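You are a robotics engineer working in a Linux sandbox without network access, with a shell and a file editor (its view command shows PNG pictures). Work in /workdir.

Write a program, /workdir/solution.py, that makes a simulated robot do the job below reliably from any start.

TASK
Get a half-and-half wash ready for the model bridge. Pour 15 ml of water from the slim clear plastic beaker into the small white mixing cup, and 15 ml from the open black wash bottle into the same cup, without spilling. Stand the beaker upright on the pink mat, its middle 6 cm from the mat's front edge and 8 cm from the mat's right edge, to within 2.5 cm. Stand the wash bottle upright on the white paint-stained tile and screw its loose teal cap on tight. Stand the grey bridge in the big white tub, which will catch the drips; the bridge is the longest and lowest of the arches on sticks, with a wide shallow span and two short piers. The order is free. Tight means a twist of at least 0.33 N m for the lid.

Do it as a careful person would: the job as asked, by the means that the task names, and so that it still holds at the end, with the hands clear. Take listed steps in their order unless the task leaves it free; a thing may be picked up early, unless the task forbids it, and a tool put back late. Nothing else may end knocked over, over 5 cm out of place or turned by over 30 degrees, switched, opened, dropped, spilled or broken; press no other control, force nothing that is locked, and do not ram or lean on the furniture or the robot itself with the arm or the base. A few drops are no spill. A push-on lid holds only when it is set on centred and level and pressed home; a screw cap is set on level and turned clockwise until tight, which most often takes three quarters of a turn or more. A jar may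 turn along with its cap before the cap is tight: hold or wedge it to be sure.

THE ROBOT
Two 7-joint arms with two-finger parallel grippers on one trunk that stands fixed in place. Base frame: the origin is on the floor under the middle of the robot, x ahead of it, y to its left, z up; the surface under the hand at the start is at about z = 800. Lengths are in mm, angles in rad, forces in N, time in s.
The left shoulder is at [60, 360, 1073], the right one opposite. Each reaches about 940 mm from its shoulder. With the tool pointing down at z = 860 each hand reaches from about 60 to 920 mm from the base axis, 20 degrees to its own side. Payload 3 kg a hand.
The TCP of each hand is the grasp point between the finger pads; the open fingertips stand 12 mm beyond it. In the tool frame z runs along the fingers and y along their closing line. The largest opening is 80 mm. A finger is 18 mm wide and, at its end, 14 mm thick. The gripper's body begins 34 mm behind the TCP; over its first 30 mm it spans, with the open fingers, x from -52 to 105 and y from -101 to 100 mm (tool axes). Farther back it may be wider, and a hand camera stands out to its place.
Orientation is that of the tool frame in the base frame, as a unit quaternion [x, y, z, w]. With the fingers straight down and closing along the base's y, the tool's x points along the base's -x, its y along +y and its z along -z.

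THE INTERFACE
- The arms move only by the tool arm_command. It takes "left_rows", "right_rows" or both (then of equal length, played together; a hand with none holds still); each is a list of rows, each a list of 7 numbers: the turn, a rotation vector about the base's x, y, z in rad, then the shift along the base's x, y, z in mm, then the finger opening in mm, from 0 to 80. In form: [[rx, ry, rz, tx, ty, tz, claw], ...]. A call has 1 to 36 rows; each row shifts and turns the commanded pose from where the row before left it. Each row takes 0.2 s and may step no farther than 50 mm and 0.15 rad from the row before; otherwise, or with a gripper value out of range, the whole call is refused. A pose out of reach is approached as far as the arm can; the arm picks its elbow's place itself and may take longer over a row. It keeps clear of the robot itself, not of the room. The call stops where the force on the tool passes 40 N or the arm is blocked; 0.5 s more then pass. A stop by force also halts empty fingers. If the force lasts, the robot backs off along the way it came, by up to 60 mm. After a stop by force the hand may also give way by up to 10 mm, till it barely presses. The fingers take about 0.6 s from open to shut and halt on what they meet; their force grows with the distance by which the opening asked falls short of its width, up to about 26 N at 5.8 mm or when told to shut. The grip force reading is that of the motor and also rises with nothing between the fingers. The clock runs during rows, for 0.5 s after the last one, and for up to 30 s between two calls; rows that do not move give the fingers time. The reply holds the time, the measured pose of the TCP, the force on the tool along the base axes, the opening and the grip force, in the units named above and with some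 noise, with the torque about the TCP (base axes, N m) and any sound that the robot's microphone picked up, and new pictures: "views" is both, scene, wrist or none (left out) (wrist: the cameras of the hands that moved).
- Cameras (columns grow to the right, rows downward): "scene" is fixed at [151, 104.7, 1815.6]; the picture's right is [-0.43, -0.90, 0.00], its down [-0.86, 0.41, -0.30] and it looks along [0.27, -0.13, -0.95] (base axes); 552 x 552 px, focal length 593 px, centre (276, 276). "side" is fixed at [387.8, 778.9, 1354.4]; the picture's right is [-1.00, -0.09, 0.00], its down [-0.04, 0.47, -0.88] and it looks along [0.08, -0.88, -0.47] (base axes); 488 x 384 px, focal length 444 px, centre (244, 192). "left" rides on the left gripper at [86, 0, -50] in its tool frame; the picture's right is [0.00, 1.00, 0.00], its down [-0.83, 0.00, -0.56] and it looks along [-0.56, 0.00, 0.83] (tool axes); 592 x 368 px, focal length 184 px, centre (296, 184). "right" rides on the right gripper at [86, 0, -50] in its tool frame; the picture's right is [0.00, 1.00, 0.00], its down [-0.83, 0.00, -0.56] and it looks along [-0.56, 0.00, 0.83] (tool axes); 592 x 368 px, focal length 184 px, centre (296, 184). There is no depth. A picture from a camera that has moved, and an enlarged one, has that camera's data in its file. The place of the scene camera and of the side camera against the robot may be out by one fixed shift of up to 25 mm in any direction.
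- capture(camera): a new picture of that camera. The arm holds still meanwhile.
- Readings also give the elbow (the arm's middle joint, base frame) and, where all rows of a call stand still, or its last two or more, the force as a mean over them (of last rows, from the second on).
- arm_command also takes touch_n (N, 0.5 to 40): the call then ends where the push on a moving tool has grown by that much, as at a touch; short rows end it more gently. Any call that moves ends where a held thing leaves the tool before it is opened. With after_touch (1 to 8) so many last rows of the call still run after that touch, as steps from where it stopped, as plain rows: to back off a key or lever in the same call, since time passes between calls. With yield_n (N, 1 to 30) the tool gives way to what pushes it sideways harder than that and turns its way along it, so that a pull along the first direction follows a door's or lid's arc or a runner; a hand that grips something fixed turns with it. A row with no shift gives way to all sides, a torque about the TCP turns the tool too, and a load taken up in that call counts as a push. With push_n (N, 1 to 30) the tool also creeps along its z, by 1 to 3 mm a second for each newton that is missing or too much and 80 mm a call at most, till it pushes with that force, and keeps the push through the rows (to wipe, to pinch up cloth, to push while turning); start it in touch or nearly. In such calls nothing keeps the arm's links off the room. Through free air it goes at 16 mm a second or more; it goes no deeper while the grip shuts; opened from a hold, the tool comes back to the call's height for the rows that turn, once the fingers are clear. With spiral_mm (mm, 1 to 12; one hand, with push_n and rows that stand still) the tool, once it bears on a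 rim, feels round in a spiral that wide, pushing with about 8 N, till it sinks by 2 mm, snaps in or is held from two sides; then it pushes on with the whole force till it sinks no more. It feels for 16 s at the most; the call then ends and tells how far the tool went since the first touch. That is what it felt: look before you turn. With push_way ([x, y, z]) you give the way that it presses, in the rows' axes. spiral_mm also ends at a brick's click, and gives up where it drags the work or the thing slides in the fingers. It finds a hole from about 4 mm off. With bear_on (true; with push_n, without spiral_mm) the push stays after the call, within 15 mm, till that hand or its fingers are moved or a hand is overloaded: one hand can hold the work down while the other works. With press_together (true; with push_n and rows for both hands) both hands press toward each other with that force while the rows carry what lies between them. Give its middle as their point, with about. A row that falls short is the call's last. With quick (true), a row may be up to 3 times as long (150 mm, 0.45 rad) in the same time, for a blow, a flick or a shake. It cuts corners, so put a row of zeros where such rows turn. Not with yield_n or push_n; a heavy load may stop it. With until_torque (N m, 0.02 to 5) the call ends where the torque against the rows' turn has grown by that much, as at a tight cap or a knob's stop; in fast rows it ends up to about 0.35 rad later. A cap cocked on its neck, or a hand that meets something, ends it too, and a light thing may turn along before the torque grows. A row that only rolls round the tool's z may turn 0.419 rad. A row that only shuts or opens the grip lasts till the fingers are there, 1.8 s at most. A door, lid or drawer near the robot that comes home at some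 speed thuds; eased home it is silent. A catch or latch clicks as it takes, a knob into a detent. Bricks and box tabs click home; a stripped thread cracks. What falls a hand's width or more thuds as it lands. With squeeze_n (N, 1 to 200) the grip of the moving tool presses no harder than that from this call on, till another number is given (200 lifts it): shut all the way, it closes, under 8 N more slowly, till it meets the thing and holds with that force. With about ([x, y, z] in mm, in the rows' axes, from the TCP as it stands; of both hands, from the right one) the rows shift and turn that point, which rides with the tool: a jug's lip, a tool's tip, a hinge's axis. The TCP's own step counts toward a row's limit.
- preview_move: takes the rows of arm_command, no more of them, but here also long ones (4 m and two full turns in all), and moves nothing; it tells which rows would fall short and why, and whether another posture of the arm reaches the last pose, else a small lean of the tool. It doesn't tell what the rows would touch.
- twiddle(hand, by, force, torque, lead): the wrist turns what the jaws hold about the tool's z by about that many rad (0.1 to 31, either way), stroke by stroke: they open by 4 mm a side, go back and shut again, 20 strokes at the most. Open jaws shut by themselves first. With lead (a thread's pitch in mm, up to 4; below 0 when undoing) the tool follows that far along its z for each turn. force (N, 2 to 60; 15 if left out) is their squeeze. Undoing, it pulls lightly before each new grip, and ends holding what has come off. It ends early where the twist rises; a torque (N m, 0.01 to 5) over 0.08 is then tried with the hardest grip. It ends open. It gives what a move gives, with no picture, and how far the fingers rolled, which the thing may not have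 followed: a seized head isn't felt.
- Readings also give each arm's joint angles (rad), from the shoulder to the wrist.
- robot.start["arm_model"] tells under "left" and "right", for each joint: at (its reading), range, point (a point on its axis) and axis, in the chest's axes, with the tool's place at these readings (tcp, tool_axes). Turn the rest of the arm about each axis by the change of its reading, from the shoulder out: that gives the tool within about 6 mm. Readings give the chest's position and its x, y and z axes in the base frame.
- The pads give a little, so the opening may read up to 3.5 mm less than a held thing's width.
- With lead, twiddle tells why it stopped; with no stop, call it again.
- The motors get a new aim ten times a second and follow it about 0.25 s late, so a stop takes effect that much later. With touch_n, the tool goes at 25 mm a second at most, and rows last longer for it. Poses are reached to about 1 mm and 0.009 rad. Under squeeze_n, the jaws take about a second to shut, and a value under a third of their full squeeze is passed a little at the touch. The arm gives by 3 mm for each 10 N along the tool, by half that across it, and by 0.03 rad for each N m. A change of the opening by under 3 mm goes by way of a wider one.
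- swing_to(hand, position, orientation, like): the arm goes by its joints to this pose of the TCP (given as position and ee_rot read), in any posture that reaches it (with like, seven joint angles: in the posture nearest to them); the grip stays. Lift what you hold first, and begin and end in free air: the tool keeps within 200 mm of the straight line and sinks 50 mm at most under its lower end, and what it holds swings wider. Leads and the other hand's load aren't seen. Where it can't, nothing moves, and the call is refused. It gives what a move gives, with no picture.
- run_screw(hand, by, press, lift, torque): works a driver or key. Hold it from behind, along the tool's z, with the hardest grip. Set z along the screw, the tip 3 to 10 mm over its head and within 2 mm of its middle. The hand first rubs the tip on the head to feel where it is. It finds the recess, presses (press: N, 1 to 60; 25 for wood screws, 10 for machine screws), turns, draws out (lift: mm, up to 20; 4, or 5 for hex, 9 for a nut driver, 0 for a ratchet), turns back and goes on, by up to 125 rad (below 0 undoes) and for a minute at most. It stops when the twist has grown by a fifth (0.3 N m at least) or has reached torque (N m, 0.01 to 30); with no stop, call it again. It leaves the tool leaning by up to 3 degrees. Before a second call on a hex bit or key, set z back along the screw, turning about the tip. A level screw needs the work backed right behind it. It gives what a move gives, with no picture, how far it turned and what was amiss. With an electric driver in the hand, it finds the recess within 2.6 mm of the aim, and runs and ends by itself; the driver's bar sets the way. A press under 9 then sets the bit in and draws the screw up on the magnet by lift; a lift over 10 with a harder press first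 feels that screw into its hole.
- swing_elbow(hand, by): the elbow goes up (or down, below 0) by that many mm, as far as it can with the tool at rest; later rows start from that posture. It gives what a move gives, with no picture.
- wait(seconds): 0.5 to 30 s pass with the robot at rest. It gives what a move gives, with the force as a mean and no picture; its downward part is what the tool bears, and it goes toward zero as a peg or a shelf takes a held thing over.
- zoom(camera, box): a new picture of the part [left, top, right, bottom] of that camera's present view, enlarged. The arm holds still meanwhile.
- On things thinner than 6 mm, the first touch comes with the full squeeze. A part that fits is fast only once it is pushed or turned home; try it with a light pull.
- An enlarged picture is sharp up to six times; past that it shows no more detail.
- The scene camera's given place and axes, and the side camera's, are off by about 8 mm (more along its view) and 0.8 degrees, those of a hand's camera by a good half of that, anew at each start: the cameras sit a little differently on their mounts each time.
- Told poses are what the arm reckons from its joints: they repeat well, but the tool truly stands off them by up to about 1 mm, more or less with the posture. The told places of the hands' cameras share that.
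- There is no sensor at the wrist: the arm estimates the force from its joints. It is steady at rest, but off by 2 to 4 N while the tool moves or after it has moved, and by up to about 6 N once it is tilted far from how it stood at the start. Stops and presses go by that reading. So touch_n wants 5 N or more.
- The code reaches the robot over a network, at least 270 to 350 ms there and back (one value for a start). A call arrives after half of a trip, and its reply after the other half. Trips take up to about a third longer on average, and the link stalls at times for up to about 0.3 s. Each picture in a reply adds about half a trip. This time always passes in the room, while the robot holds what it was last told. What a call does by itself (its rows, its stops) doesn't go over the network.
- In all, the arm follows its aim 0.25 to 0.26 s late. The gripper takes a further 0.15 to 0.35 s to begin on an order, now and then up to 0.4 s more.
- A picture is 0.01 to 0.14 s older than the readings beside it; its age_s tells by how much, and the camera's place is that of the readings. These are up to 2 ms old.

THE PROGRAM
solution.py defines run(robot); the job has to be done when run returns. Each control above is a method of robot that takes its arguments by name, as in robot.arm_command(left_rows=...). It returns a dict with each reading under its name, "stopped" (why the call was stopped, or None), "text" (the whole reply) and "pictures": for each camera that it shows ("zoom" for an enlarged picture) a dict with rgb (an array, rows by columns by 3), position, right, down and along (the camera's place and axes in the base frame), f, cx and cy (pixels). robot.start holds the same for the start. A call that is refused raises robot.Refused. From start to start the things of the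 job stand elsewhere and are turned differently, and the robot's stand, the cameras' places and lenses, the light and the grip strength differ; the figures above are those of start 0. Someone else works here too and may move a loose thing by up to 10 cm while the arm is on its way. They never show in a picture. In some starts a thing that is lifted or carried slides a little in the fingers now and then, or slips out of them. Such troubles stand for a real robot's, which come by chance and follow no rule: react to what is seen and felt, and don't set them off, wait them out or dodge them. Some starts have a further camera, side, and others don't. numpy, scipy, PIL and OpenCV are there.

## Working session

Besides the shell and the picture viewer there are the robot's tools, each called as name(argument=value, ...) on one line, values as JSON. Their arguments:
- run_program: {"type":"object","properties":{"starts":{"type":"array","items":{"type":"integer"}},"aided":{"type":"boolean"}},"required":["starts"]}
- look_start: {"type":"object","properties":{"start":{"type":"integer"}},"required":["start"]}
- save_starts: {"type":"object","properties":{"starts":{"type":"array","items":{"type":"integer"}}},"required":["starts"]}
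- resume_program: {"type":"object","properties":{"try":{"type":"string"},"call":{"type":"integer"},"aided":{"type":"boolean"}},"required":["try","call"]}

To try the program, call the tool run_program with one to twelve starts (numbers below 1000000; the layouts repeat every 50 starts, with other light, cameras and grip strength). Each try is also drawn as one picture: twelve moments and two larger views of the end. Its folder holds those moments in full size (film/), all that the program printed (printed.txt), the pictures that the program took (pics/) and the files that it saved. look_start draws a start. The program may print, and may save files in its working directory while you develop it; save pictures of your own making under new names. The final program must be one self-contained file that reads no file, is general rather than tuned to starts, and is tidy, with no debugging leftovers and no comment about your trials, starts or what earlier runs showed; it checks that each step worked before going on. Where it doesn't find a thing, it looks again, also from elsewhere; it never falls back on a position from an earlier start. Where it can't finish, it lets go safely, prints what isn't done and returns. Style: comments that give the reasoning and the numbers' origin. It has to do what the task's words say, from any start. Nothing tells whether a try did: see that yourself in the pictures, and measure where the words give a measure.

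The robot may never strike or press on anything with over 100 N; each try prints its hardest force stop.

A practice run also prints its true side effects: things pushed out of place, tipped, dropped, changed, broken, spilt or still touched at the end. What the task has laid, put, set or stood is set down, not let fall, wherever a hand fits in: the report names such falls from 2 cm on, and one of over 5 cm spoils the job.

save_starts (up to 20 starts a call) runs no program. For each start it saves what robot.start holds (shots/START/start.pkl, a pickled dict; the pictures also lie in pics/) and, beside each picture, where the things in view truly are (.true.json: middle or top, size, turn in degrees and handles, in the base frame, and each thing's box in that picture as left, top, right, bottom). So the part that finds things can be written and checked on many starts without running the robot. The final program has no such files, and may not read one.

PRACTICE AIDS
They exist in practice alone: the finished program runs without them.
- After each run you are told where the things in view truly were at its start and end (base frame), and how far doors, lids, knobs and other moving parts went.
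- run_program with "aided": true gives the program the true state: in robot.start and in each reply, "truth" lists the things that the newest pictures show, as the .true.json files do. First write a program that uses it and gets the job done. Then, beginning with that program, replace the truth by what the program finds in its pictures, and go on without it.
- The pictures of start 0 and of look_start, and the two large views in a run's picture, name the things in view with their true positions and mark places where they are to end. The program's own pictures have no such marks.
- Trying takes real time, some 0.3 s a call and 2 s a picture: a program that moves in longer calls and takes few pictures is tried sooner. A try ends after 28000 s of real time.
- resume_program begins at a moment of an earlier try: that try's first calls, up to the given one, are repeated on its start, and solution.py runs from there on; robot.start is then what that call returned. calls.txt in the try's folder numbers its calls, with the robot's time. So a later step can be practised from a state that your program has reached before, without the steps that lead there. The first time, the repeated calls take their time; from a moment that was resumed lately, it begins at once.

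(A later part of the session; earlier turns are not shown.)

```bash
cd /workdir/dev; cat src/a_head.py src/b_view.py src/c_things.py
```

```text
"""Mix a half-and-half wash, put its vessels away and stand the model bridge in the tub.

The hand cameras first survey the bench and calibrate themselves on its grain. Each step then
plans the hand, its headings and the arm's posture against a model of the bench, looks again from
close by before it grips, pours or sets down, and checks what came of it.

Lengths are in mm, in the base frame. Headings, pitches and tilts are in degrees, joints in rad.
"""
import collections
import contextlib
import itertools

import cv2
import numpy as np
from scipy.ndimage import map_coordinates, maximum_filter1d
from scipy.optimize import least_squares
from scipy.spatial.distance import cdist
from scipy.spatial.transform import Rotation

TABLE = 800.0
MAT_THICKNESS = 2.0
BOOTH_FLOOR = 7.0
CUP_RADIUS, CUP_HEIGHT = 24.0, 42.0
MEASURE = 15.0              # ml from each vessel
DRAIN = 0.09                # per ml: how fully a dip of two seconds drains what stands above the lip
HANDS = ("left", "right")
UP = np.array([0.0, 0.0, 1.0])


class Trouble(Exception):
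    """A step cannot go on as it was planned."""


class Moved(Trouble):
    """A thing has been found in a new place."""


class HemmedIn(Trouble):
    """No hand has room for what is to be done with a thing."""


# ---------------------------------------------------------------------------------- geometry

def unit(heading):
    """The level direction with that heading."""
    a = np.radians(heading)
    return np.stack([np.cos(a), np.sin(a), np.zeros_like(a)], -1)


def aim(heading, pitch):
    """Tool axes with the camera's side toward heading and the fingers closing level.

    At pitch 0 the fingers point down; as it grows they point along the heading, camera on top.
    """
    heading, pitch = np.broadcast_arrays(np.asarray(heading, float), np.radians(pitch))
    ahead, c, s = unit(heading), np.cos(pitch)[..., None], np.sin(pitch)[..., None]
    x, z = c * ahead + s * UP, s * ahead - c * UP
    return np.stack([x, np.cross(z, x), z], -1)


def at_height(point, z):
    return np.array([point[0], point[1], z], float)


def grid(xs, ys, z):
    x, y = np.meshgrid(xs, ys, indexing="ij")
    return np.stack([x, y, np.full(x.shape, float(z))], -1)


def norm(v):
    return np.linalg.norm(v, axis=-1)


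def ramp(value, zero, one):
    """A soft threshold: 0 at zero, 1 at one."""
    return np.clip((value - zero) / (one - zero), 0, 1)


# ---------------------------------------------------------------------------------- pictures

class View:
    """A picture of a hand camera, with the camera's pose corrected for how it sits on its mount."""

    def __init__(self, picture, mount, wood=(0.0, 0.0), gap=80.0, hidden=()):
        axes = np.array([picture[k] for k in ("right", "down", "along")]).T
        axes = Rotation.from_matrix(axes).as_matrix()
        self.origin = np.array(picture["position"]) + axes @ mount[:3]
        self.axes = axes @ Rotation.from_rotvec(mount[3:]).as_matrix()
        self.rgb, self.f = picture["rgb"], picture["f"]
        self.centre = np.array([picture["cx"], picture["cy"]]) - 0.5
        self.wood, self.gap, self.hidden, self._maps = wood, gap, hidden, None

    def pixel(self, points):
        d = (points - self.origin) @ self.axes
        return self.centre + self.f * d[..., :2] / np.maximum(d[..., 2:], 1.0)

    def on_table(self, pixels):
        rays = np.c_[(pixels - self.centre) / self.f, np.ones(len(pixels))] @ self.axes.T
        return self.origin + rays * (TABLE - self.origin[2]) / rays[:, 2:]

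    def sample(self, points):
        """Lightness, blueness, pinkness and visibility (0 to 1) where these points show."""
        if self._maps is None:
            self._maps = self._make_maps()
        uv = self.pixel(points).astype(np.float32).reshape(-1, 2)
        count = len(uv)
        uv = np.resize(uv, (count // 1000 + 1, 1000, 2))      # remap limits a map's sides
        values = cv2.remap(self._maps, uv, None, cv2.INTER_LINEAR).reshape(-1, 4)[:count]
        return values.T.reshape(4, *points.shape[:-1])

    def shows(self, point, reach):
        """Whether all within reach of the point is in view, and from well above."""
        steep = norm(point - self.origin) < 1.8 * (self.origin - point)[2]
        return steep and self.sample(point + reach * unit(np.arange(0, 360, 45)))[3].min() > 0.9

    def _make_maps(self):
        # Colour ratios against the bare wood cancel exposure, shade and the camera's cast. The
        # mat is 0.75 pinker and 0.14 bluer than the wood; that share is taken out, so that
        # blueness is 0 on both, 0.3 through water, 0.45 on white or grey and 1.1 on teal.
        r, g, b = np.log(cv2.GaussianBlur(self.rgb.astype(np.float32), (0, 0), 0.6) + 4).transpose(2, 0, 1)
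        pink = (r + b) / 2 - g - self.wood[1]
        blue = b - r - self.wood[0] - 0.19 * pink
        # The gripper's body and fingers, traced in the picture, in units of the focal length.
        free = np.ones(r.shape, np.float32)
        inner, outer, root = self.gap / 250 - 0.04, self.gap / 200 + 0.28, self.gap / 150 + 0.72
        for s in (-1, 1):
            shape = [(s * inner, 0.21), (s * outer, 0.21), (s * root, 0.72), (s * 2, 0.72), (s * 2, 2),
                     (0, 2), (0, 0.72), (s * inner, 0.72)]
            cv2.fillPoly(free, [np.int32(self.centre + self.f * np.array(shape))], 0)
        for centre, radius in self.hidden:           # spheres round what the hand holds
            ball = centre + radius * aim(*np.mgrid[0:360:30, 0:181:30])[..., 2].reshape(-1, 3)
            cv2.fillConvexPoly(free, cv2.convexHull(np.int32(self.pixel(ball).clip(-3000, 3000))), 0)
        return np.dstack([(r + g + b) / 3, blue, pink, free]).astype(np.float32)


def wood_colour(pictures):
    """Blueness and pinkness of the bench's wood (red over green over blue) in one camera."""
    points = grid(np.arange(250, 600, 10), np.arange(-600, 600, 10), TABLE)
    _, blue, pink, free = np.hstack([View(p, np.zeros(6)).sample(points) for p in pictures])
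    wood = (free > 0.9) & (blue < -0.25) & (np.abs(pink) < 0.15)
    return np.median(blue[wood]), np.median(pink[wood])


def grain_matches(views, search):
    """Pairs of pixels in two views that show the same patch of wood, each with a weight matrix."""
    cell, half = 1.5, 14                    # 40 mm patches hold enough grain to be told apart
    points = grid(np.arange(170, 720, cell), np.arange(-700, 700, cell), TABLE)
    grain, usable = [], []
    for view in views:
        light, blue, pink, free = view.sample(points)
        grain.append(cv2.GaussianBlur(light, (0, 0), 0.6) - cv2.GaussianBlur(light, (0, 0), 5))
        steep = norm(points - view.origin) < 1.5 * (view.origin[2] - TABLE)
        wood = (free > 0.9) & steep & (np.abs(blue) < 0.15) & (np.abs(pink) < 0.15)
        usable.append(cv2.blur(wood.astype(np.float32), (2 * half + 7,) * 2) > 0.99)
    matches, wide = [], half + search
    for a, b in itertools.combinations(range(len(views)), 2):
        for i, j in np.argwhere((usable[a] & usable[b])[wide:-wide:half, wide:-wide:half]) * half + wide:
            fit = cv2.matchTemplate(grain[b][i - wide:i + wide + 1, j - wide:j + wide + 1],
                                    grain[a][i - half:i + half + 1, j - half:j + half + 1], cv2.TM_CCOEFF_NORMED)
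            r, c = np.unravel_index(fit.argmax(), fit.shape)
            if fit[r, c] < 0.65 or min(r, c) == 0 or max(r, c) == 2 * search:
                continue
            # The peak's curvature gives its place between cells, and tells that a match says
            # little along the grain.
            n = fit[r - 1:r + 2, c - 1:c + 2].astype(float)
            mixed = (n[2, 2] + n[0, 0] - n[0, 2] - n[2, 0]) / 4
            curve = -np.array([[n[2, 1] + n[0, 1] - 2 * n[1, 1], mixed], [mixed, n[1, 2] + n[1, 0] - 2 * n[1, 1]]])
            sharp, ways = np.linalg.eigh(curve)
            if sharp[0] < 0.002:
                continue
            shift = np.array([r, c]) - search + np.linalg.solve(curve, [n[2, 1] - n[0, 1], n[1, 2] - n[1, 0]]) / 2
            weight = (ways * np.sqrt(np.minimum(sharp / (1.02 - fit[r, c]), 1))).T
            matches.append((a, b, views[a].pixel(points[i, j]),
                            views[b].pixel(points[i, j] + at_height(shift * cell, 0)), weight))
    return matches


def calibrate(pictures, wood):
    """The shift and turn of a camera on its mount under which its views of the table agree."""
    mount = np.zeros(6)
    for search in (14, 4):
        matches = grain_matches([View(p, mount, wood) for p in pictures], search)
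        if len(matches) < 40:
            raise Trouble("too little of the bench is in view to calibrate a hand camera")
        first, second, pixels_a, pixels_b, weights = map(np.array, zip(*matches))

        def misses(guess):
            miss = np.zeros((len(first), 3))
            for k, picture in enumerate(pictures):
                view = View(picture, guess)
                miss[first == k] += view.on_table(pixels_a[first == k])
                miss[second == k] -= view.on_table(pixels_b[second == k])
            return (weights @ miss[:, :2, None]).ravel()

        for scale in (2, 0.3):
            mount = least_squares(misses, mount, loss="cauchy", f_scale=scale, x_scale=[1] * 3 + [0.003] * 3).x
    return mount


def find_mat_corner(views):
    """The front right corner of the pink mat, whose edges run along the bench's."""
    xs, ys = np.arange(300, 900, 2.0), np.arange(-800, 800, 2.0)
    _, _, pink, free = np.stack([v.sample(grid(xs, ys, TABLE + MAT_THICKNESS)) for v in views], 1)
    seen = free > 0.9
    mat = ((pink > 0.37) & seen).sum(0) > 0.5 * np.maximum(seen.sum(0), 1)
    rows = np.flatnonzero(mat.sum(1) * 2 > 500)                  # the mat is 940 wide
    if not len(rows):
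        raise Trouble("the pink mat is not in view")
    columns = np.flatnonzero(mat[rows[0]:rows[0] + 60].mean(0) > 0.5)
    return np.array([xs[rows[0]] - 1, ys[columns[0]] - 1, TABLE])


# ---------------------------------------------------------------------------------- things

COARSE = (2.5, 3.5)         # reaches across the error of a place from a 4 mm grid


class Thing:
    """A thing of known shape and colour; place is the middle of its foot, once it is found.

    blue and dark are the ranges of its top's blueness and of how much darker that is than what
    lies around it. step is the change of blueness to expect across its outline; for some things
    a change of lightness by shade does as well.
    """

    yaws = np.zeros(1)

    def __init__(self, name, radius, height, blue, dark, step, shade=None):
        self.name, self.radius, self.height = name, radius, height
        self.blue, self.dark, self.step, self.shade = blue, dark, step, shade
        self.place, self.yaw, self.seen = None, 0.0, False

    def columns(self):
        """Upright cylinders (middle of the top, radius) that cover the thing."""
        return [(self.place + self.height * UP, self.radius)]

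    def contrast(self, lighter, bluer):
        """How much a step from outside to inside looks like the thing's outline; 1 is as expected."""
        return np.maximum(bluer / self.step, np.abs(lighter) / self.shade if self.shade else -1)

    def match(self, views, places, yaws, reach, limit=1.0):
        """How well the thing would explain the pictures (0 to 1) at each of these poses.

        The step is taken between points that lie reach (pixels, mm at least) to either side of the outline.
        """
        total, count = np.zeros((2, len(places)))
        for view in views:
            points, normals, weights, face = self.outline(view.origin, places, yaws)
            across = normals * np.maximum(reach[0] * norm(points - view.origin) / view.f, reach[1])[..., None]
            inside, outside = view.sample(points - across), view.sample(points + across)
            seen = weights * inside[3] * outside[3]
            share = seen / (seen.sum(1, keepdims=True) + 1e-6)
            edge = (share * np.clip(self.contrast(*(inside - outside)[:2]), -0.3, limit)).sum(1)
            light, blue, _, free = view.sample(face)
            dark = (share * outside[0]).sum(1, keepdims=True) - light
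            fits = ramp(np.abs(blue - np.clip(blue, *self.blue)), 0.08, 0)
            fits *= ramp(np.abs(dark - np.clip(dark, *self.dark)), 0.25, 0)
            trust = ramp(seen.sum(1) / weights.sum(1), 0.55, 0.85)
            total += trust * edge * (fits * free).sum(1) / (free.sum(1) + 1e-6)
            count += trust
        return total / np.maximum(count, min(len(views), 2))

    def search(self, views, places):
        """The best of these places, refined, with its yaw and its match."""
        _, blue, _, free = np.stack([v.sample(places[:, None] + self.core) for v in views], 1)
        places = places[((blue > self.blue[0] - 0.1) * free).sum((0, 2)) > 0.65 * free.sum((0, 2))]
        if not len(places):
            return None, 0.0, 0.0
        scores = np.array([self.match(views, places, np.full(len(places), yaw), COARSE) for yaw in self.yaws])
        k, i = np.unravel_index(scores.argmax(), scores.shape)
        place, yaw = places[i], self.yaws[k]
        for pitch, reach in ((1.8, (2.0, 2.0)), (0.7, (1.2, 0.8)), (0.2, (1.0, 0.4))):
            span = pitch * np.arange(-3, 4)
            turns = yaw + (span if len(self.yaws) > 1 else self.yaws)
            near = np.tile(place + grid(span, span, 0).reshape(-1, 3), (len(turns), 1))
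            turns = np.repeat(turns, len(span) ** 2)
            best = self.match(views, near, turns, reach, 1.5).argmax()
            place, yaw = near[best], turns[best]
        return place, yaw, self.match(views, place[None], np.array([yaw]), COARSE)[0]


class Round(Thing):
    """A round thing. What shows of it clearly is a cone between two rings (radius, height)."""

    def __init__(self, name, radius, height, low, high, **colour):
        super().__init__(name, radius, height, **colour)
        self.low, self.high = low, high
        self.spheres = np.array([(0, 0, z, radius + 3) for z in np.linspace(min(15, height / 2), max(height - 14, height / 2), 4)])
        self.core = 0.6 * high[0] * unit(np.arange(0, 360, 45)) + high[1] * UP

    def outline(self, eye, places, yaws):
        """The far part of the upper ring, the near part of the lower and the two sides between."""
        (r0, z0), (r1, z1) = self.low, self.high
        away = places + z0 * UP - eye
        level = np.hypot(away[:, :1], away[:, 1:2]) + 1e-6
        graze = np.arccos(np.clip(((r1 - r0) / (z1 - z0) * away[:, 2:] - r0) / level, -1, 1))
        ring = np.tile(np.linspace(-np.pi, np.pi, 36, endpoint=False), (len(places), 1))
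        side, one = np.tile(np.linspace(0.1, 0.9, 6), (len(places), 1)), np.ones(6)
        angle = np.hstack([ring, graze * one, -graze * one]) + np.arctan2(away[:, 1:2], away[:, :1])
        rise = np.hstack([np.abs(ring) <= graze, side, side])[..., None]
        normals = unit(np.degrees(angle))
        points = places[:, None] + normals * (r0 + rise * (r1 - r0)) + (z0 + rise * (z1 - z0)) * UP
        length = np.sin(graze) * level / norm(away)[:, None] * (z1 - z0) / r1 * one
        return points, normals, np.hstack([np.ones_like(ring), length, length]), places[:, None] + self.core


class Flat(Thing):
    """A thing that lies flat, given by its corners about a point well inside it."""

    def __init__(self, name, corners, height, yaws, **colour):
        super().__init__(name, norm(np.array(corners, float)).max(), height, **colour)
        corners, points, normals = np.array([at_height(c, 0) for c in corners]), [], []
        sense = np.sign(np.cross(corners, np.roll(corners, -1, 0))[:, 2].sum())
        for a, b in zip(corners, np.roll(corners, -1, 0)):
            n = max(1, int(norm(b - a) / 9))
            points += [a + (b - a) * (k + 0.5) / n for k in range(n)]
            normals += [sense * np.cross(b - a, UP) / norm(b - a)] * n
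        self.yaws, self.points, self.normals = yaws, np.array(points), np.array(normals)
        self.core = (norm(self.points).min() - 6) * unit(np.arange(0, 360, 45)) + height * UP

    def outline(self, eye, places, yaws):
        """The upper edge of the sides that face away, the middle of those that face the camera."""
        axes = np.stack([unit(yaws), unit(yaws + 90)], 1)
        top = places[:, None] + self.points[:, :2] @ axes + self.height * UP
        normals = self.normals[:, :2] @ axes
        facing = ((top - eye) * normals).sum(-1, keepdims=True) < 0
        return top - facing * self.height / 2 * UP, normals, np.ones(top.shape[:2]), top - 6 * normals
```

```bash
cd /workdir/dev; cat src/c2_things.py src/d_plan.py
```

```text
class Tile(Flat):
    def __init__(self):
        super().__init__("tile", [(50, 50), (-50, 50), (-50, -50), (50, -50)], 7, np.arange(0, 90, 7.5),
                         blue=(0.35, 0.6), dark=(-1.2, -0.2), step=0.35)


class Bridge(Flat):
    """Its place is the middle of the pier with the stick; its x runs from there along the deck."""

    END = 112.5

    def __init__(self):
        corners = [(-13, 27), (112, 27), (113, -28), (87, -28), (85, 2), (49, 10), (13.5, 3), (13, -27), (-13, -27)]
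        super().__init__("bridge", corners, 9, np.arange(0, 360, 4.0), blue=(0.36, 0.7), dark=(-0.2, 1.8), step=0.2)
        plate = [(x, y, 5, 17) for x in (0, 33, 66, 99) for y in (-14, 14)]
        self.spheres = np.array(plate + [(-17, -48, 1, 9), (-31, -78, 1, 9)], float)
        self.stood = False

    def columns(self):
        if self.stood:                      # its pier and stick stand out of the tub
            return [(self.place + 140 * UP, 110)]
        return [(self.place + x * unit(self.yaw) + self.height * UP, 34) for x in (8, 50, 92)]


class Vessel(Round):
    """What is poured from. mouth is its radius at the lip, flare the lean of its wall below the lip.

    It is held over the cup at the tilt ready and begins to run at the tilt onset. From there on,
    each degree brings another rate ml above its lip.
    """

    def __init__(self, name, radius, height, low, high, mouth, flare, ready, onset, rate, **colour):
        super().__init__(name, radius, height, low, high, **colour)
        self.mouth, self.flare, self.ready, self.onset, self.rate = mouth, flare, ready, onset, rate
        self.poured = 0.0

    def lip(self, tilt):
        """How far short of the cup's middle the lip is at that tilt, and how high above the table.

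        It pours near the middle, so that a dribble down the wall still lands inside; when ready it
        draws back for the camera. Its wall stays 5 mm from the cup's rim, its foot 12 from the table.
        """
        short, a = np.interp(tilt, (self.ready, self.onset - 3), (16, 4)), np.radians(tilt)
        over_rim = CUP_HEIGHT + (CUP_RADIUS - short) / np.tan(a + np.radians(self.flare)) + 5 / np.sin(a)
        return short, np.maximum(over_rim, self.height * np.cos(a) + (self.radius - self.mouth) * np.sin(a) + 12)

    def tilt_for(self, ml):
        """The tilt of a dip that gives so much more.

        Flow over a lip goes about with the square of the volume e above it, so that a dip lets
        e - 1 / (1 / e + DRAIN) out.
        """
        above = ml / 2 + np.sqrt(ml ** 2 / 4 + ml / DRAIN)
        return self.onset + (self.poured + above) / self.rate

    def learn(self, tilt, poured):
        """Book a dip, and correct the onset by what it gave."""
        self.onset += np.clip(tilt - self.tilt_for(max(poured - self.poured, 0)), -6, 4)
        self.poured = max(poured, self.poured)

    def done(self):
        return self.poured > MEASURE - 1


class Bottle(Vessel):
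    COLLAR = np.vstack([r * unit(np.arange(0, 360, 10)) for r in (14.8, 16.2)]) + 73.5 * UP

    def search(self, views, places):
        """Its outline changes with its level; from close by, the teal collar under its neck gives its axis."""
        place, yaw, match = super().search(views, places)
        if match > 0 and len(views) == 1 and norm(views[0].origin - place) < 320:
            for pitch in (1.0, 0.2):
                span = pitch * np.arange(-8, 9)
                near = place + grid(span, span, 0).reshape(-1, 3)
                _, blue, _, free = views[0].sample(near[:, None] + self.COLLAR)
                place = near[(blue @ free.min(0) - 0.01 * norm(near - place)).argmax()]
        return place, yaw, match


def find_rim(view, cup):
    """The middle of the cup's rim to a tenth of a mm, from where its white ends; None if it doesn't show."""
    ways, radii, middle = unit(np.arange(0, 360, 5)), np.arange(21, 28, 0.1), cup.place + CUP_HEIGHT * UP
    blue = view.sample(middle + radii[:, None, None] * ways)[1]
    steps = blue[:-12] - blue[12:]
    weights = np.maximum(steps - 0.6 * steps.max(0), 1e-9)
    edge = ways[:, :2] * (radii[6:-6] @ weights / weights.sum(0))[:, None]
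    circle = [0, 0, CUP_RADIUS]
    for scale in (2, 0.2):
        fit = least_squares(lambda c: norm(edge - c[:2]) - c[2], circle, loss="cauchy", f_scale=scale)
        circle = fit.x
    if np.median(steps.max(0) * (np.abs(fit.fun) < 0.7)) < 0.1:
        return None
    # The rim's known size tells how far away it is.
    return view.origin + (middle + at_height(circle, 0) - view.origin) * CUP_RADIUS / circle[2]


def read_level(view, cup):
    """The ml in the cup, from the height at which a sharp edge runs all round its wall; None if none does."""
    rim = find_rim(view, cup)
    if rim is None:
        return None
    # The inner wall flares from a radius of 16 mm at the table to 22 at the rim.
    heights, flare = np.arange(2, 48, 0.2), 6 / CUP_HEIGHT
    z = heights[:, None, None]
    light, blue, _, _ = view.sample(rim + (z - CUP_HEIGHT) * UP + (16 + flare * z) * unit(np.arange(0, 360, 2)))
    rows = np.flatnonzero(heights < CUP_HEIGHT)[2:]
    if np.median(light[rows[-1]]) - np.median(light[0]) < 0.9:
        # With water on top the surface may look as pale as the cup, and only bluer.
        steps = np.median(blue[rows - 2] - blue[rows + 2], 1)
        if steps.max() < 0.02:
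            return None
        level = heights[rows[steps.argmax()]]
    else:
        # The cup has a soft stain line of its own at 32 mm, and the meniscus shows another edge
        # below the true one: that is the highest of the clear steps that remain.
        steps = np.median(light[rows + 2] - light[rows - 2], 1) - 0.12 * np.exp(-((heights[rows] - 32.2) / 2.6) ** 2)
        edges = rows[(steps == maximum_filter1d(steps, 11)) & (steps > max(0.6 * steps.max(), 0.07))]
        if not len(edges):
            return None
        # Mostly the bench shines through a seam round the surface. Where the seam is dark, the edge is its top.
        seam_shows = np.median(blue[edges[-1] + 22] - blue[edges[-1] + 4]) > 0.04
        level = heights[edges[-1]] - (0 if seam_shows else 1.5)
    # The liquid is a frustum; the cup's floor and the meniscus take 3.5 mm of its height.
    return max(np.pi * ((16 + flare * (level - 3.5)) ** 3 - 16 ** 3) / (3000 * flare), 0.0)

# ---------------------------------------------------------------------------------- planning

# What always stands at the same place beside the mat, as boxes (x from, to, y from, to, z from,
# to) measured from the mat's front right corner on the table.
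FURNISHINGS = [
    *[(35 + 17 * k, 520, y, y + 6, 0, 152 + 27 * k) for k in range(9) for y in (492, 907)],  # booth sides
    (170, 520, 485, 920, 338, 400), (385, 520, 485, 920, 0, 400),       # booth roof and filter
    (352, 520, 485, 920, 0, 35), (365, 400, 640, 770, 0, 62),           # its ledge, the stone portal
    (288, 400, 785, 905, 0, 50), (280, 345, 730, 800, 0, 20),           # the brick portal and its stick
    (130, 250, 805, 867, 0, 17), (178, 275, 717, 797, 0, 17),           # wing walls in the booth
    (25, 320, 245, 450, 0, 12), (140, 170, 15, 205, 0, 14),             # castings and brush on the mat
    (186, 234, 36, 84, 0, 45), (225, 295, -105, -35, 0, 85),            # blue cup, rinse jar
    (225, 275, -330, -160, 0, 30), (60, 150, -555, -470, 0, 220),       # brush rest, yellow bottle
    (45, 200, 975, 1025, 0, 105), (10, 80, 1050, 1150, 0, 35),          # airbrush, sponge
    (30, 140, 1270, 1370, 0, 300), (370, 700, -620, 485, 0, 250),       # spray bottle, paints at the back
]
# The robot's camera mast and the feet of its arms, in the base frame.
STAND = [(-215, -145, -30, 40, 0, 2000), (-15, 135, 285, 435, 0, 1130), (-15, 135, -435, -285, 0, 1130)]

# Spheres (x, y, z, radius) that cover the gripper's body, its camera and the wrist, in the tool frame.
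GRIPPER = np.array([(0, y, z, 24) for y in np.linspace(-81, 81, 7) for z in (-55, -90)] + [
    (-35, 0, -63, 24), (93, 0, -66, 20), (60, 0, -82, 18), (0, 60, -125, 30), (0, -60, -125, 30),
    (0, 0, -150, 46), (0, 0, -195, 50), (0, 0, -240, 48)])
NOTHING = np.zeros((0, 4))

# One stop on a route. poses has a row (x, y, z, heading, pitch) for each way of making it. On the
# way there the fingers are gap apart, carry the spheres in load and may come close to what is in near.
Stop = collections.namedtuple("Stop", "name poses gap load near", defaults=(80, NOTHING, ()))


def poses(point, headings, pitch, held=(0, 0, 0)):
    """The poses that bring the point held (tool frame) to point, one for each heading."""
    places = point - aim(headings, pitch) @ np.array(held, float)
    return np.stack(np.broadcast_arrays(*np.moveaxis(places, -1, 0), headings, pitch), -1).astype(float)


def raised(pose, up, back=0):
    """The pose, or poses, so much higher and so much farther back against the heading."""
    pose = np.array(pose)
    pose[..., :3] += up * UP - back * unit(pose[..., 3])
    return pose


class Chain:
    """An arm's kinematics and bulk, for many postures at once."""

    def __init__(self, model, chest, sign):
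        self.zero, self.sign = np.array(model["at"]), sign
        self.low, self.high = np.array(model["range"]).T
        self.point, self.tcp = np.array(model["point"]) + chest, np.array(model["tcp"]) + chest
        self.axis = np.array(model["axis"]) / norm(np.array(model["axis"]))[:, None]
        self.skew = np.array([np.cross(np.eye(3), a) for a in self.axis])
        self.tool = Rotation.from_matrix(np.array(model["tool_axes"]).T).as_matrix()

    def forward(self, q):
        """The tool's place and axes, and a point and the direction of each joint's axis."""
        d = (q - self.zero)[..., None, None]
        turns = np.eye(3) + np.sin(d) * self.skew + (1 - np.cos(d)) * (self.skew @ self.skew)
        turn, shift = np.eye(3), np.zeros(3)
        points, axes = np.zeros((2, len(q), 7, 3))
        for i in range(7):
            points[:, i], axes[:, i] = turn @ self.point[i] + shift, turn @ self.axis[i]
            turn = turn @ turns[:, i]
            shift = points[:, i] - turn @ self.point[i]
        return turn @ self.tcp + shift, turn @ self.tool, points, axes

    def follow(self, q, goal, rounds):
        """Steps of least joint motion toward the poses, as the robot takes them, and the miss in mm."""
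        wanted = aim(goal[:, 3], goal[:, 4])
        for _ in range(rounds):
            place, tool, points, axes = self.forward(q)
            turn = np.cross(tool, wanted, axis=1).sum(2) / 2
            turn /= np.sqrt(np.maximum(1 + (tool * wanted).sum((1, 2)), 1e-6))[:, None] / 2
            miss = np.hstack([(goal[:, :3] - place) / 1000, 0.3 * turn])
            rates = np.concatenate([np.cross(axes, place[:, None] - points) / 1000, 0.3 * axes], 2)
            step = rates @ np.linalg.solve(rates.transpose(0, 2, 1) @ rates + 1e-5 * np.eye(6), miss[..., None])
            step = step[..., 0] / np.maximum(1, np.abs(step).max(1) / 0.5)
            q = np.clip(q + step, self.low, self.high)
        return q, 1000 * norm(miss)

    def margin(self, q):
        """How far the nearest joint is from its stop. Past 2.6 the wrist folds onto the forearm."""
        return np.minimum(np.minimum(q - self.low, self.high - q).min(1), 2.6 - q[:, 5])

    def spheres(self, q, gap, load):
        """Centres and radii of spheres that cover the load, the fingers, the gripper and the arm."""
        place, tool, points, axes = self.forward(q)
        fingers = [(0, s * (gap / 2 + y), z, r) for s in (-1, 1)
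                   for y, z, r in ((7.5, 3, 9.5), (11, -12, 12), (14, -27, 14))]
        hand = np.vstack([load, fingers, GRIPPER])
        # The forearm bulges to one side of the wrist: (back along it, sideways, radius).
        back, side, radii = np.array([(0, -5, 52), (0, 40, 52), (0, 80, 52), (60, 85, 42), (130, 80, 38),
                                      (200, 55, 46), (240, 0, 62), (310, 0, 62), (380, 0, 62)]).T
        forearm = points[:, 4:5] + self.sign * (axes[:, 4:5] * back[:, None] - axes[:, 5:6] * side[:, None])
        elbow = points[:, 3:4] + axes[:, 3:4] * np.array([[-50], [50]])
        centres = np.hstack([place[:, None] + hand[:, :3] @ tool.transpose(0, 2, 1), forearm, elbow])
        return centres, np.r_[hand[:, 3], radii, 65, 65]


class Room:
    """Distances to everything that a hand must keep clear of."""

    CELL, LOW, HIGH = 8.0, np.array([-350, -1100, TABLE - 8]), np.array([1100, 1150, 1450])

    def __init__(self, corner, things):
        self.corner, self.things = corner, things
        ticks = [np.arange(a, b, self.CELL, dtype=np.float32) for a, b in zip(self.LOW, self.HIGH)]
        squares = np.float32(np.inf)
        for box in np.vstack([FURNISHINGS + np.repeat(corner, 2), STAND]).astype(np.float32):
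            x, y, z = [(t - np.clip(t, *span)) ** 2 for t, span in zip(ticks, box.reshape(3, 2))]
            squares = np.minimum(squares, x[:, None, None] + y[:, None] + z)
        self.field = np.sqrt(squares)

    def distance(self, points, skip=()):
        cells = np.moveaxis((points - self.LOW) / self.CELL, -1, 0)
        distance = map_coordinates(self.field, cells, order=1, mode="nearest")
        for thing in self.things:
            if thing.place is not None and thing not in skip:
                for (x, y, top), radius in thing.columns():
                    beside = np.maximum(np.hypot(points[..., 0] - x, points[..., 1] - y) - radius, 0)
                    distance = np.minimum(distance, np.hypot(beside, np.maximum(points[..., 2] - top, 0)))
        return distance


class Planner:
    """Chooses one way for each group of stops, so that one arm can make them all in a row.

    Costs are in seconds of motion; coming near an obstacle or a joint's stop costs extra.
    """

    BEAM = 48

    def __init__(self, room, hand, other):
        self.room, self.hand, self.chain = room, hand, hand.chain
        centres, self.other_radii = other.chain.spheres(other.joints()[None], 80, NOTHING)
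        self.other = centres[0]

    def clearance(self, q, gap, load, near):
        centres, radii = self.chain.spheres(q, gap, load)
        distance = self.room.distance(centres, near)
        body = slice(len(load) + 6, None)            # only the load and the fingers may reach the table
        distance[:, body] = np.minimum(distance[:, body], centres[:, body, 2] - TABLE)
        close = norm(centres - self.other.mean(0)) < 550
        distance[close] = np.minimum(distance[close], (cdist(centres[close], self.other) - self.other_radii).min(1))
        return (distance - radii).min(1)

    @staticmethod
    def price(clear, margin):
        cost = 15 * ramp(clear, 30, 0) ** 2 + 100 * ramp(clear, 7, -1)
        cost += 15 * ramp(margin, 0.35, 0) ** 2 + 100 * ramp(margin, 0.1, 0.02)
        return np.where((clear > -1) & (margin > 0.02), cost, np.inf)

    def travel(self, q, start, end, stop):
        """The postures after straight moves from start to end, and the moves' costs."""
        q, way = q.copy(), end - start
        steps = np.ceil(np.maximum(norm(way[:, :3]) / 25, norm(way[:, 3:]) / 10) + 1e-6)
        (clear, margin), haste = np.full((2, len(q)), 1000.0), np.zeros(len(q))
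        for k in range(1, int(steps.max()) + 1):
            on = np.flatnonzero((k <= steps) & np.isfinite(self.price(clear, margin)))
            if not len(on):
                break
            new, miss = self.chain.follow(q[on], start[on] + way[on] * (k / steps[on])[:, None], 2)
            haste[on] = np.maximum(haste[on], np.abs(new - q[on]).max(1))      # grows near a singularity
            margin[on] = np.minimum(margin[on], self.chain.margin(new) * (miss < 25) * (haste[on] < 0.65))
            clear[on] = np.minimum(clear[on], self.clearance(new, *stop[2:]))
            q[on] = new
        return q, 0.25 * steps + 15 * ramp(haste, 0.25, 0.65) ** 2 + self.price(clear, margin)

    def swings(self, stop):
        """The postures at a stop that the arm can swing to: which pose each is for, it, and its cost."""
        now, tries = self.hand.joints(), max(30, 300 // len(stop.poses))
        option = np.repeat(np.arange(len(stop.poses)), tries)
        spread = np.random.default_rng(0).uniform(-1, 1, (len(option), 7))
        q = np.array([0, 0, 0, 2.2, 0, 1.2, -0.8]) + spread * [1.4, 1.0, 1.8, 0.5, 1.3, 0.7, 2.7]
        q[::tries] = now
        q, miss = self.chain.follow(q, stop.poses[option], 18)
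        good = np.flatnonzero((miss < 1) & (self.chain.margin(q) > 0.1))
        good = good[np.unique(np.c_[option, np.round(q / 0.45)][good], axis=0, return_index=True)[1]]
        option, q = option[good], q[good]
        # A swing moves the joints evenly, but only about to the posture asked: it gets 8 mm more room.
        clear = np.min([self.clearance(now + part * (q - now), 80, NOTHING, ()) for part in np.linspace(0.06, 1, 17)], 0)
        twisted = np.abs(q[:, 2]) + np.abs(q[:, 4])
        return option, q, 1.4 * np.abs(q - now).max(1) + twisted + self.price(clear - 8, self.chain.margin(q))

    def best(self, cost, option):
        """The cheapest candidates, spread over the ways rather than all from one."""
        order = np.argsort(cost)[:np.isfinite(cost).sum()]
        rank = np.zeros(len(order))
        for way in np.unique(option):
            rank[option[order] == way] = np.arange((option[order] == way).sum())
        return order[np.argsort(cost[order] + 1.5 * rank)[:self.BEAM]]

    def plan(self, groups, swing=False):
        """The cost and the route: each stop's pose by its name, and under "posture" the first posture."""
        q, pose, cost, trail = self.hand.joints()[None], self.hand.pose()[None], np.zeros(1), {}
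        for group in groups:
            first = group[0].poses
            if swing and not trail:
                option, q, cost = self.swings(group[0])
                pose, wrap, trail = first[option], np.zeros(len(q)), {"posture": q}
            else:
                # Every way from every candidate, turning either way round as far as the wrist might.
                source, option, other_way = np.indices((len(q), len(first), 2)).reshape(3, -1)
                turn = (first[option, 3] - pose[source, 3]) % 360 - 360 * other_way
                wrap = pose[source, 3] + turn - first[option, 3]
                roll = q[source, 6] + self.chain.sign * np.radians(turn)
                q, pose, trail = q[source], pose[source], {k: v[source] for k, v in trail.items()}
                beyond = np.abs(roll - np.clip(roll, self.chain.low[6], self.chain.high[6]))
                cost = np.where(beyond < 1, cost[source], np.inf)
            for stop in group:
                on = np.flatnonzero(np.isfinite(cost))
                if not len(on):
                    return np.inf, None
                end = trail[stop.name] = stop.poses[option] + np.outer(wrap, [0, 0, 0, 1, 0])
                q = q.copy()
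                q[on], price = self.travel(q[on], pose[on], end[on], stop)
                cost[on] += price
                pose = end
            keep = self.best(cost, option)
            q, pose, cost, trail = q[keep], pose[keep], cost[keep], {k: v[keep] for k, v in trail.items()}
        return (cost[0], {k: v[0] for k, v in trail.items()}) if len(cost) else (np.inf, None)
```

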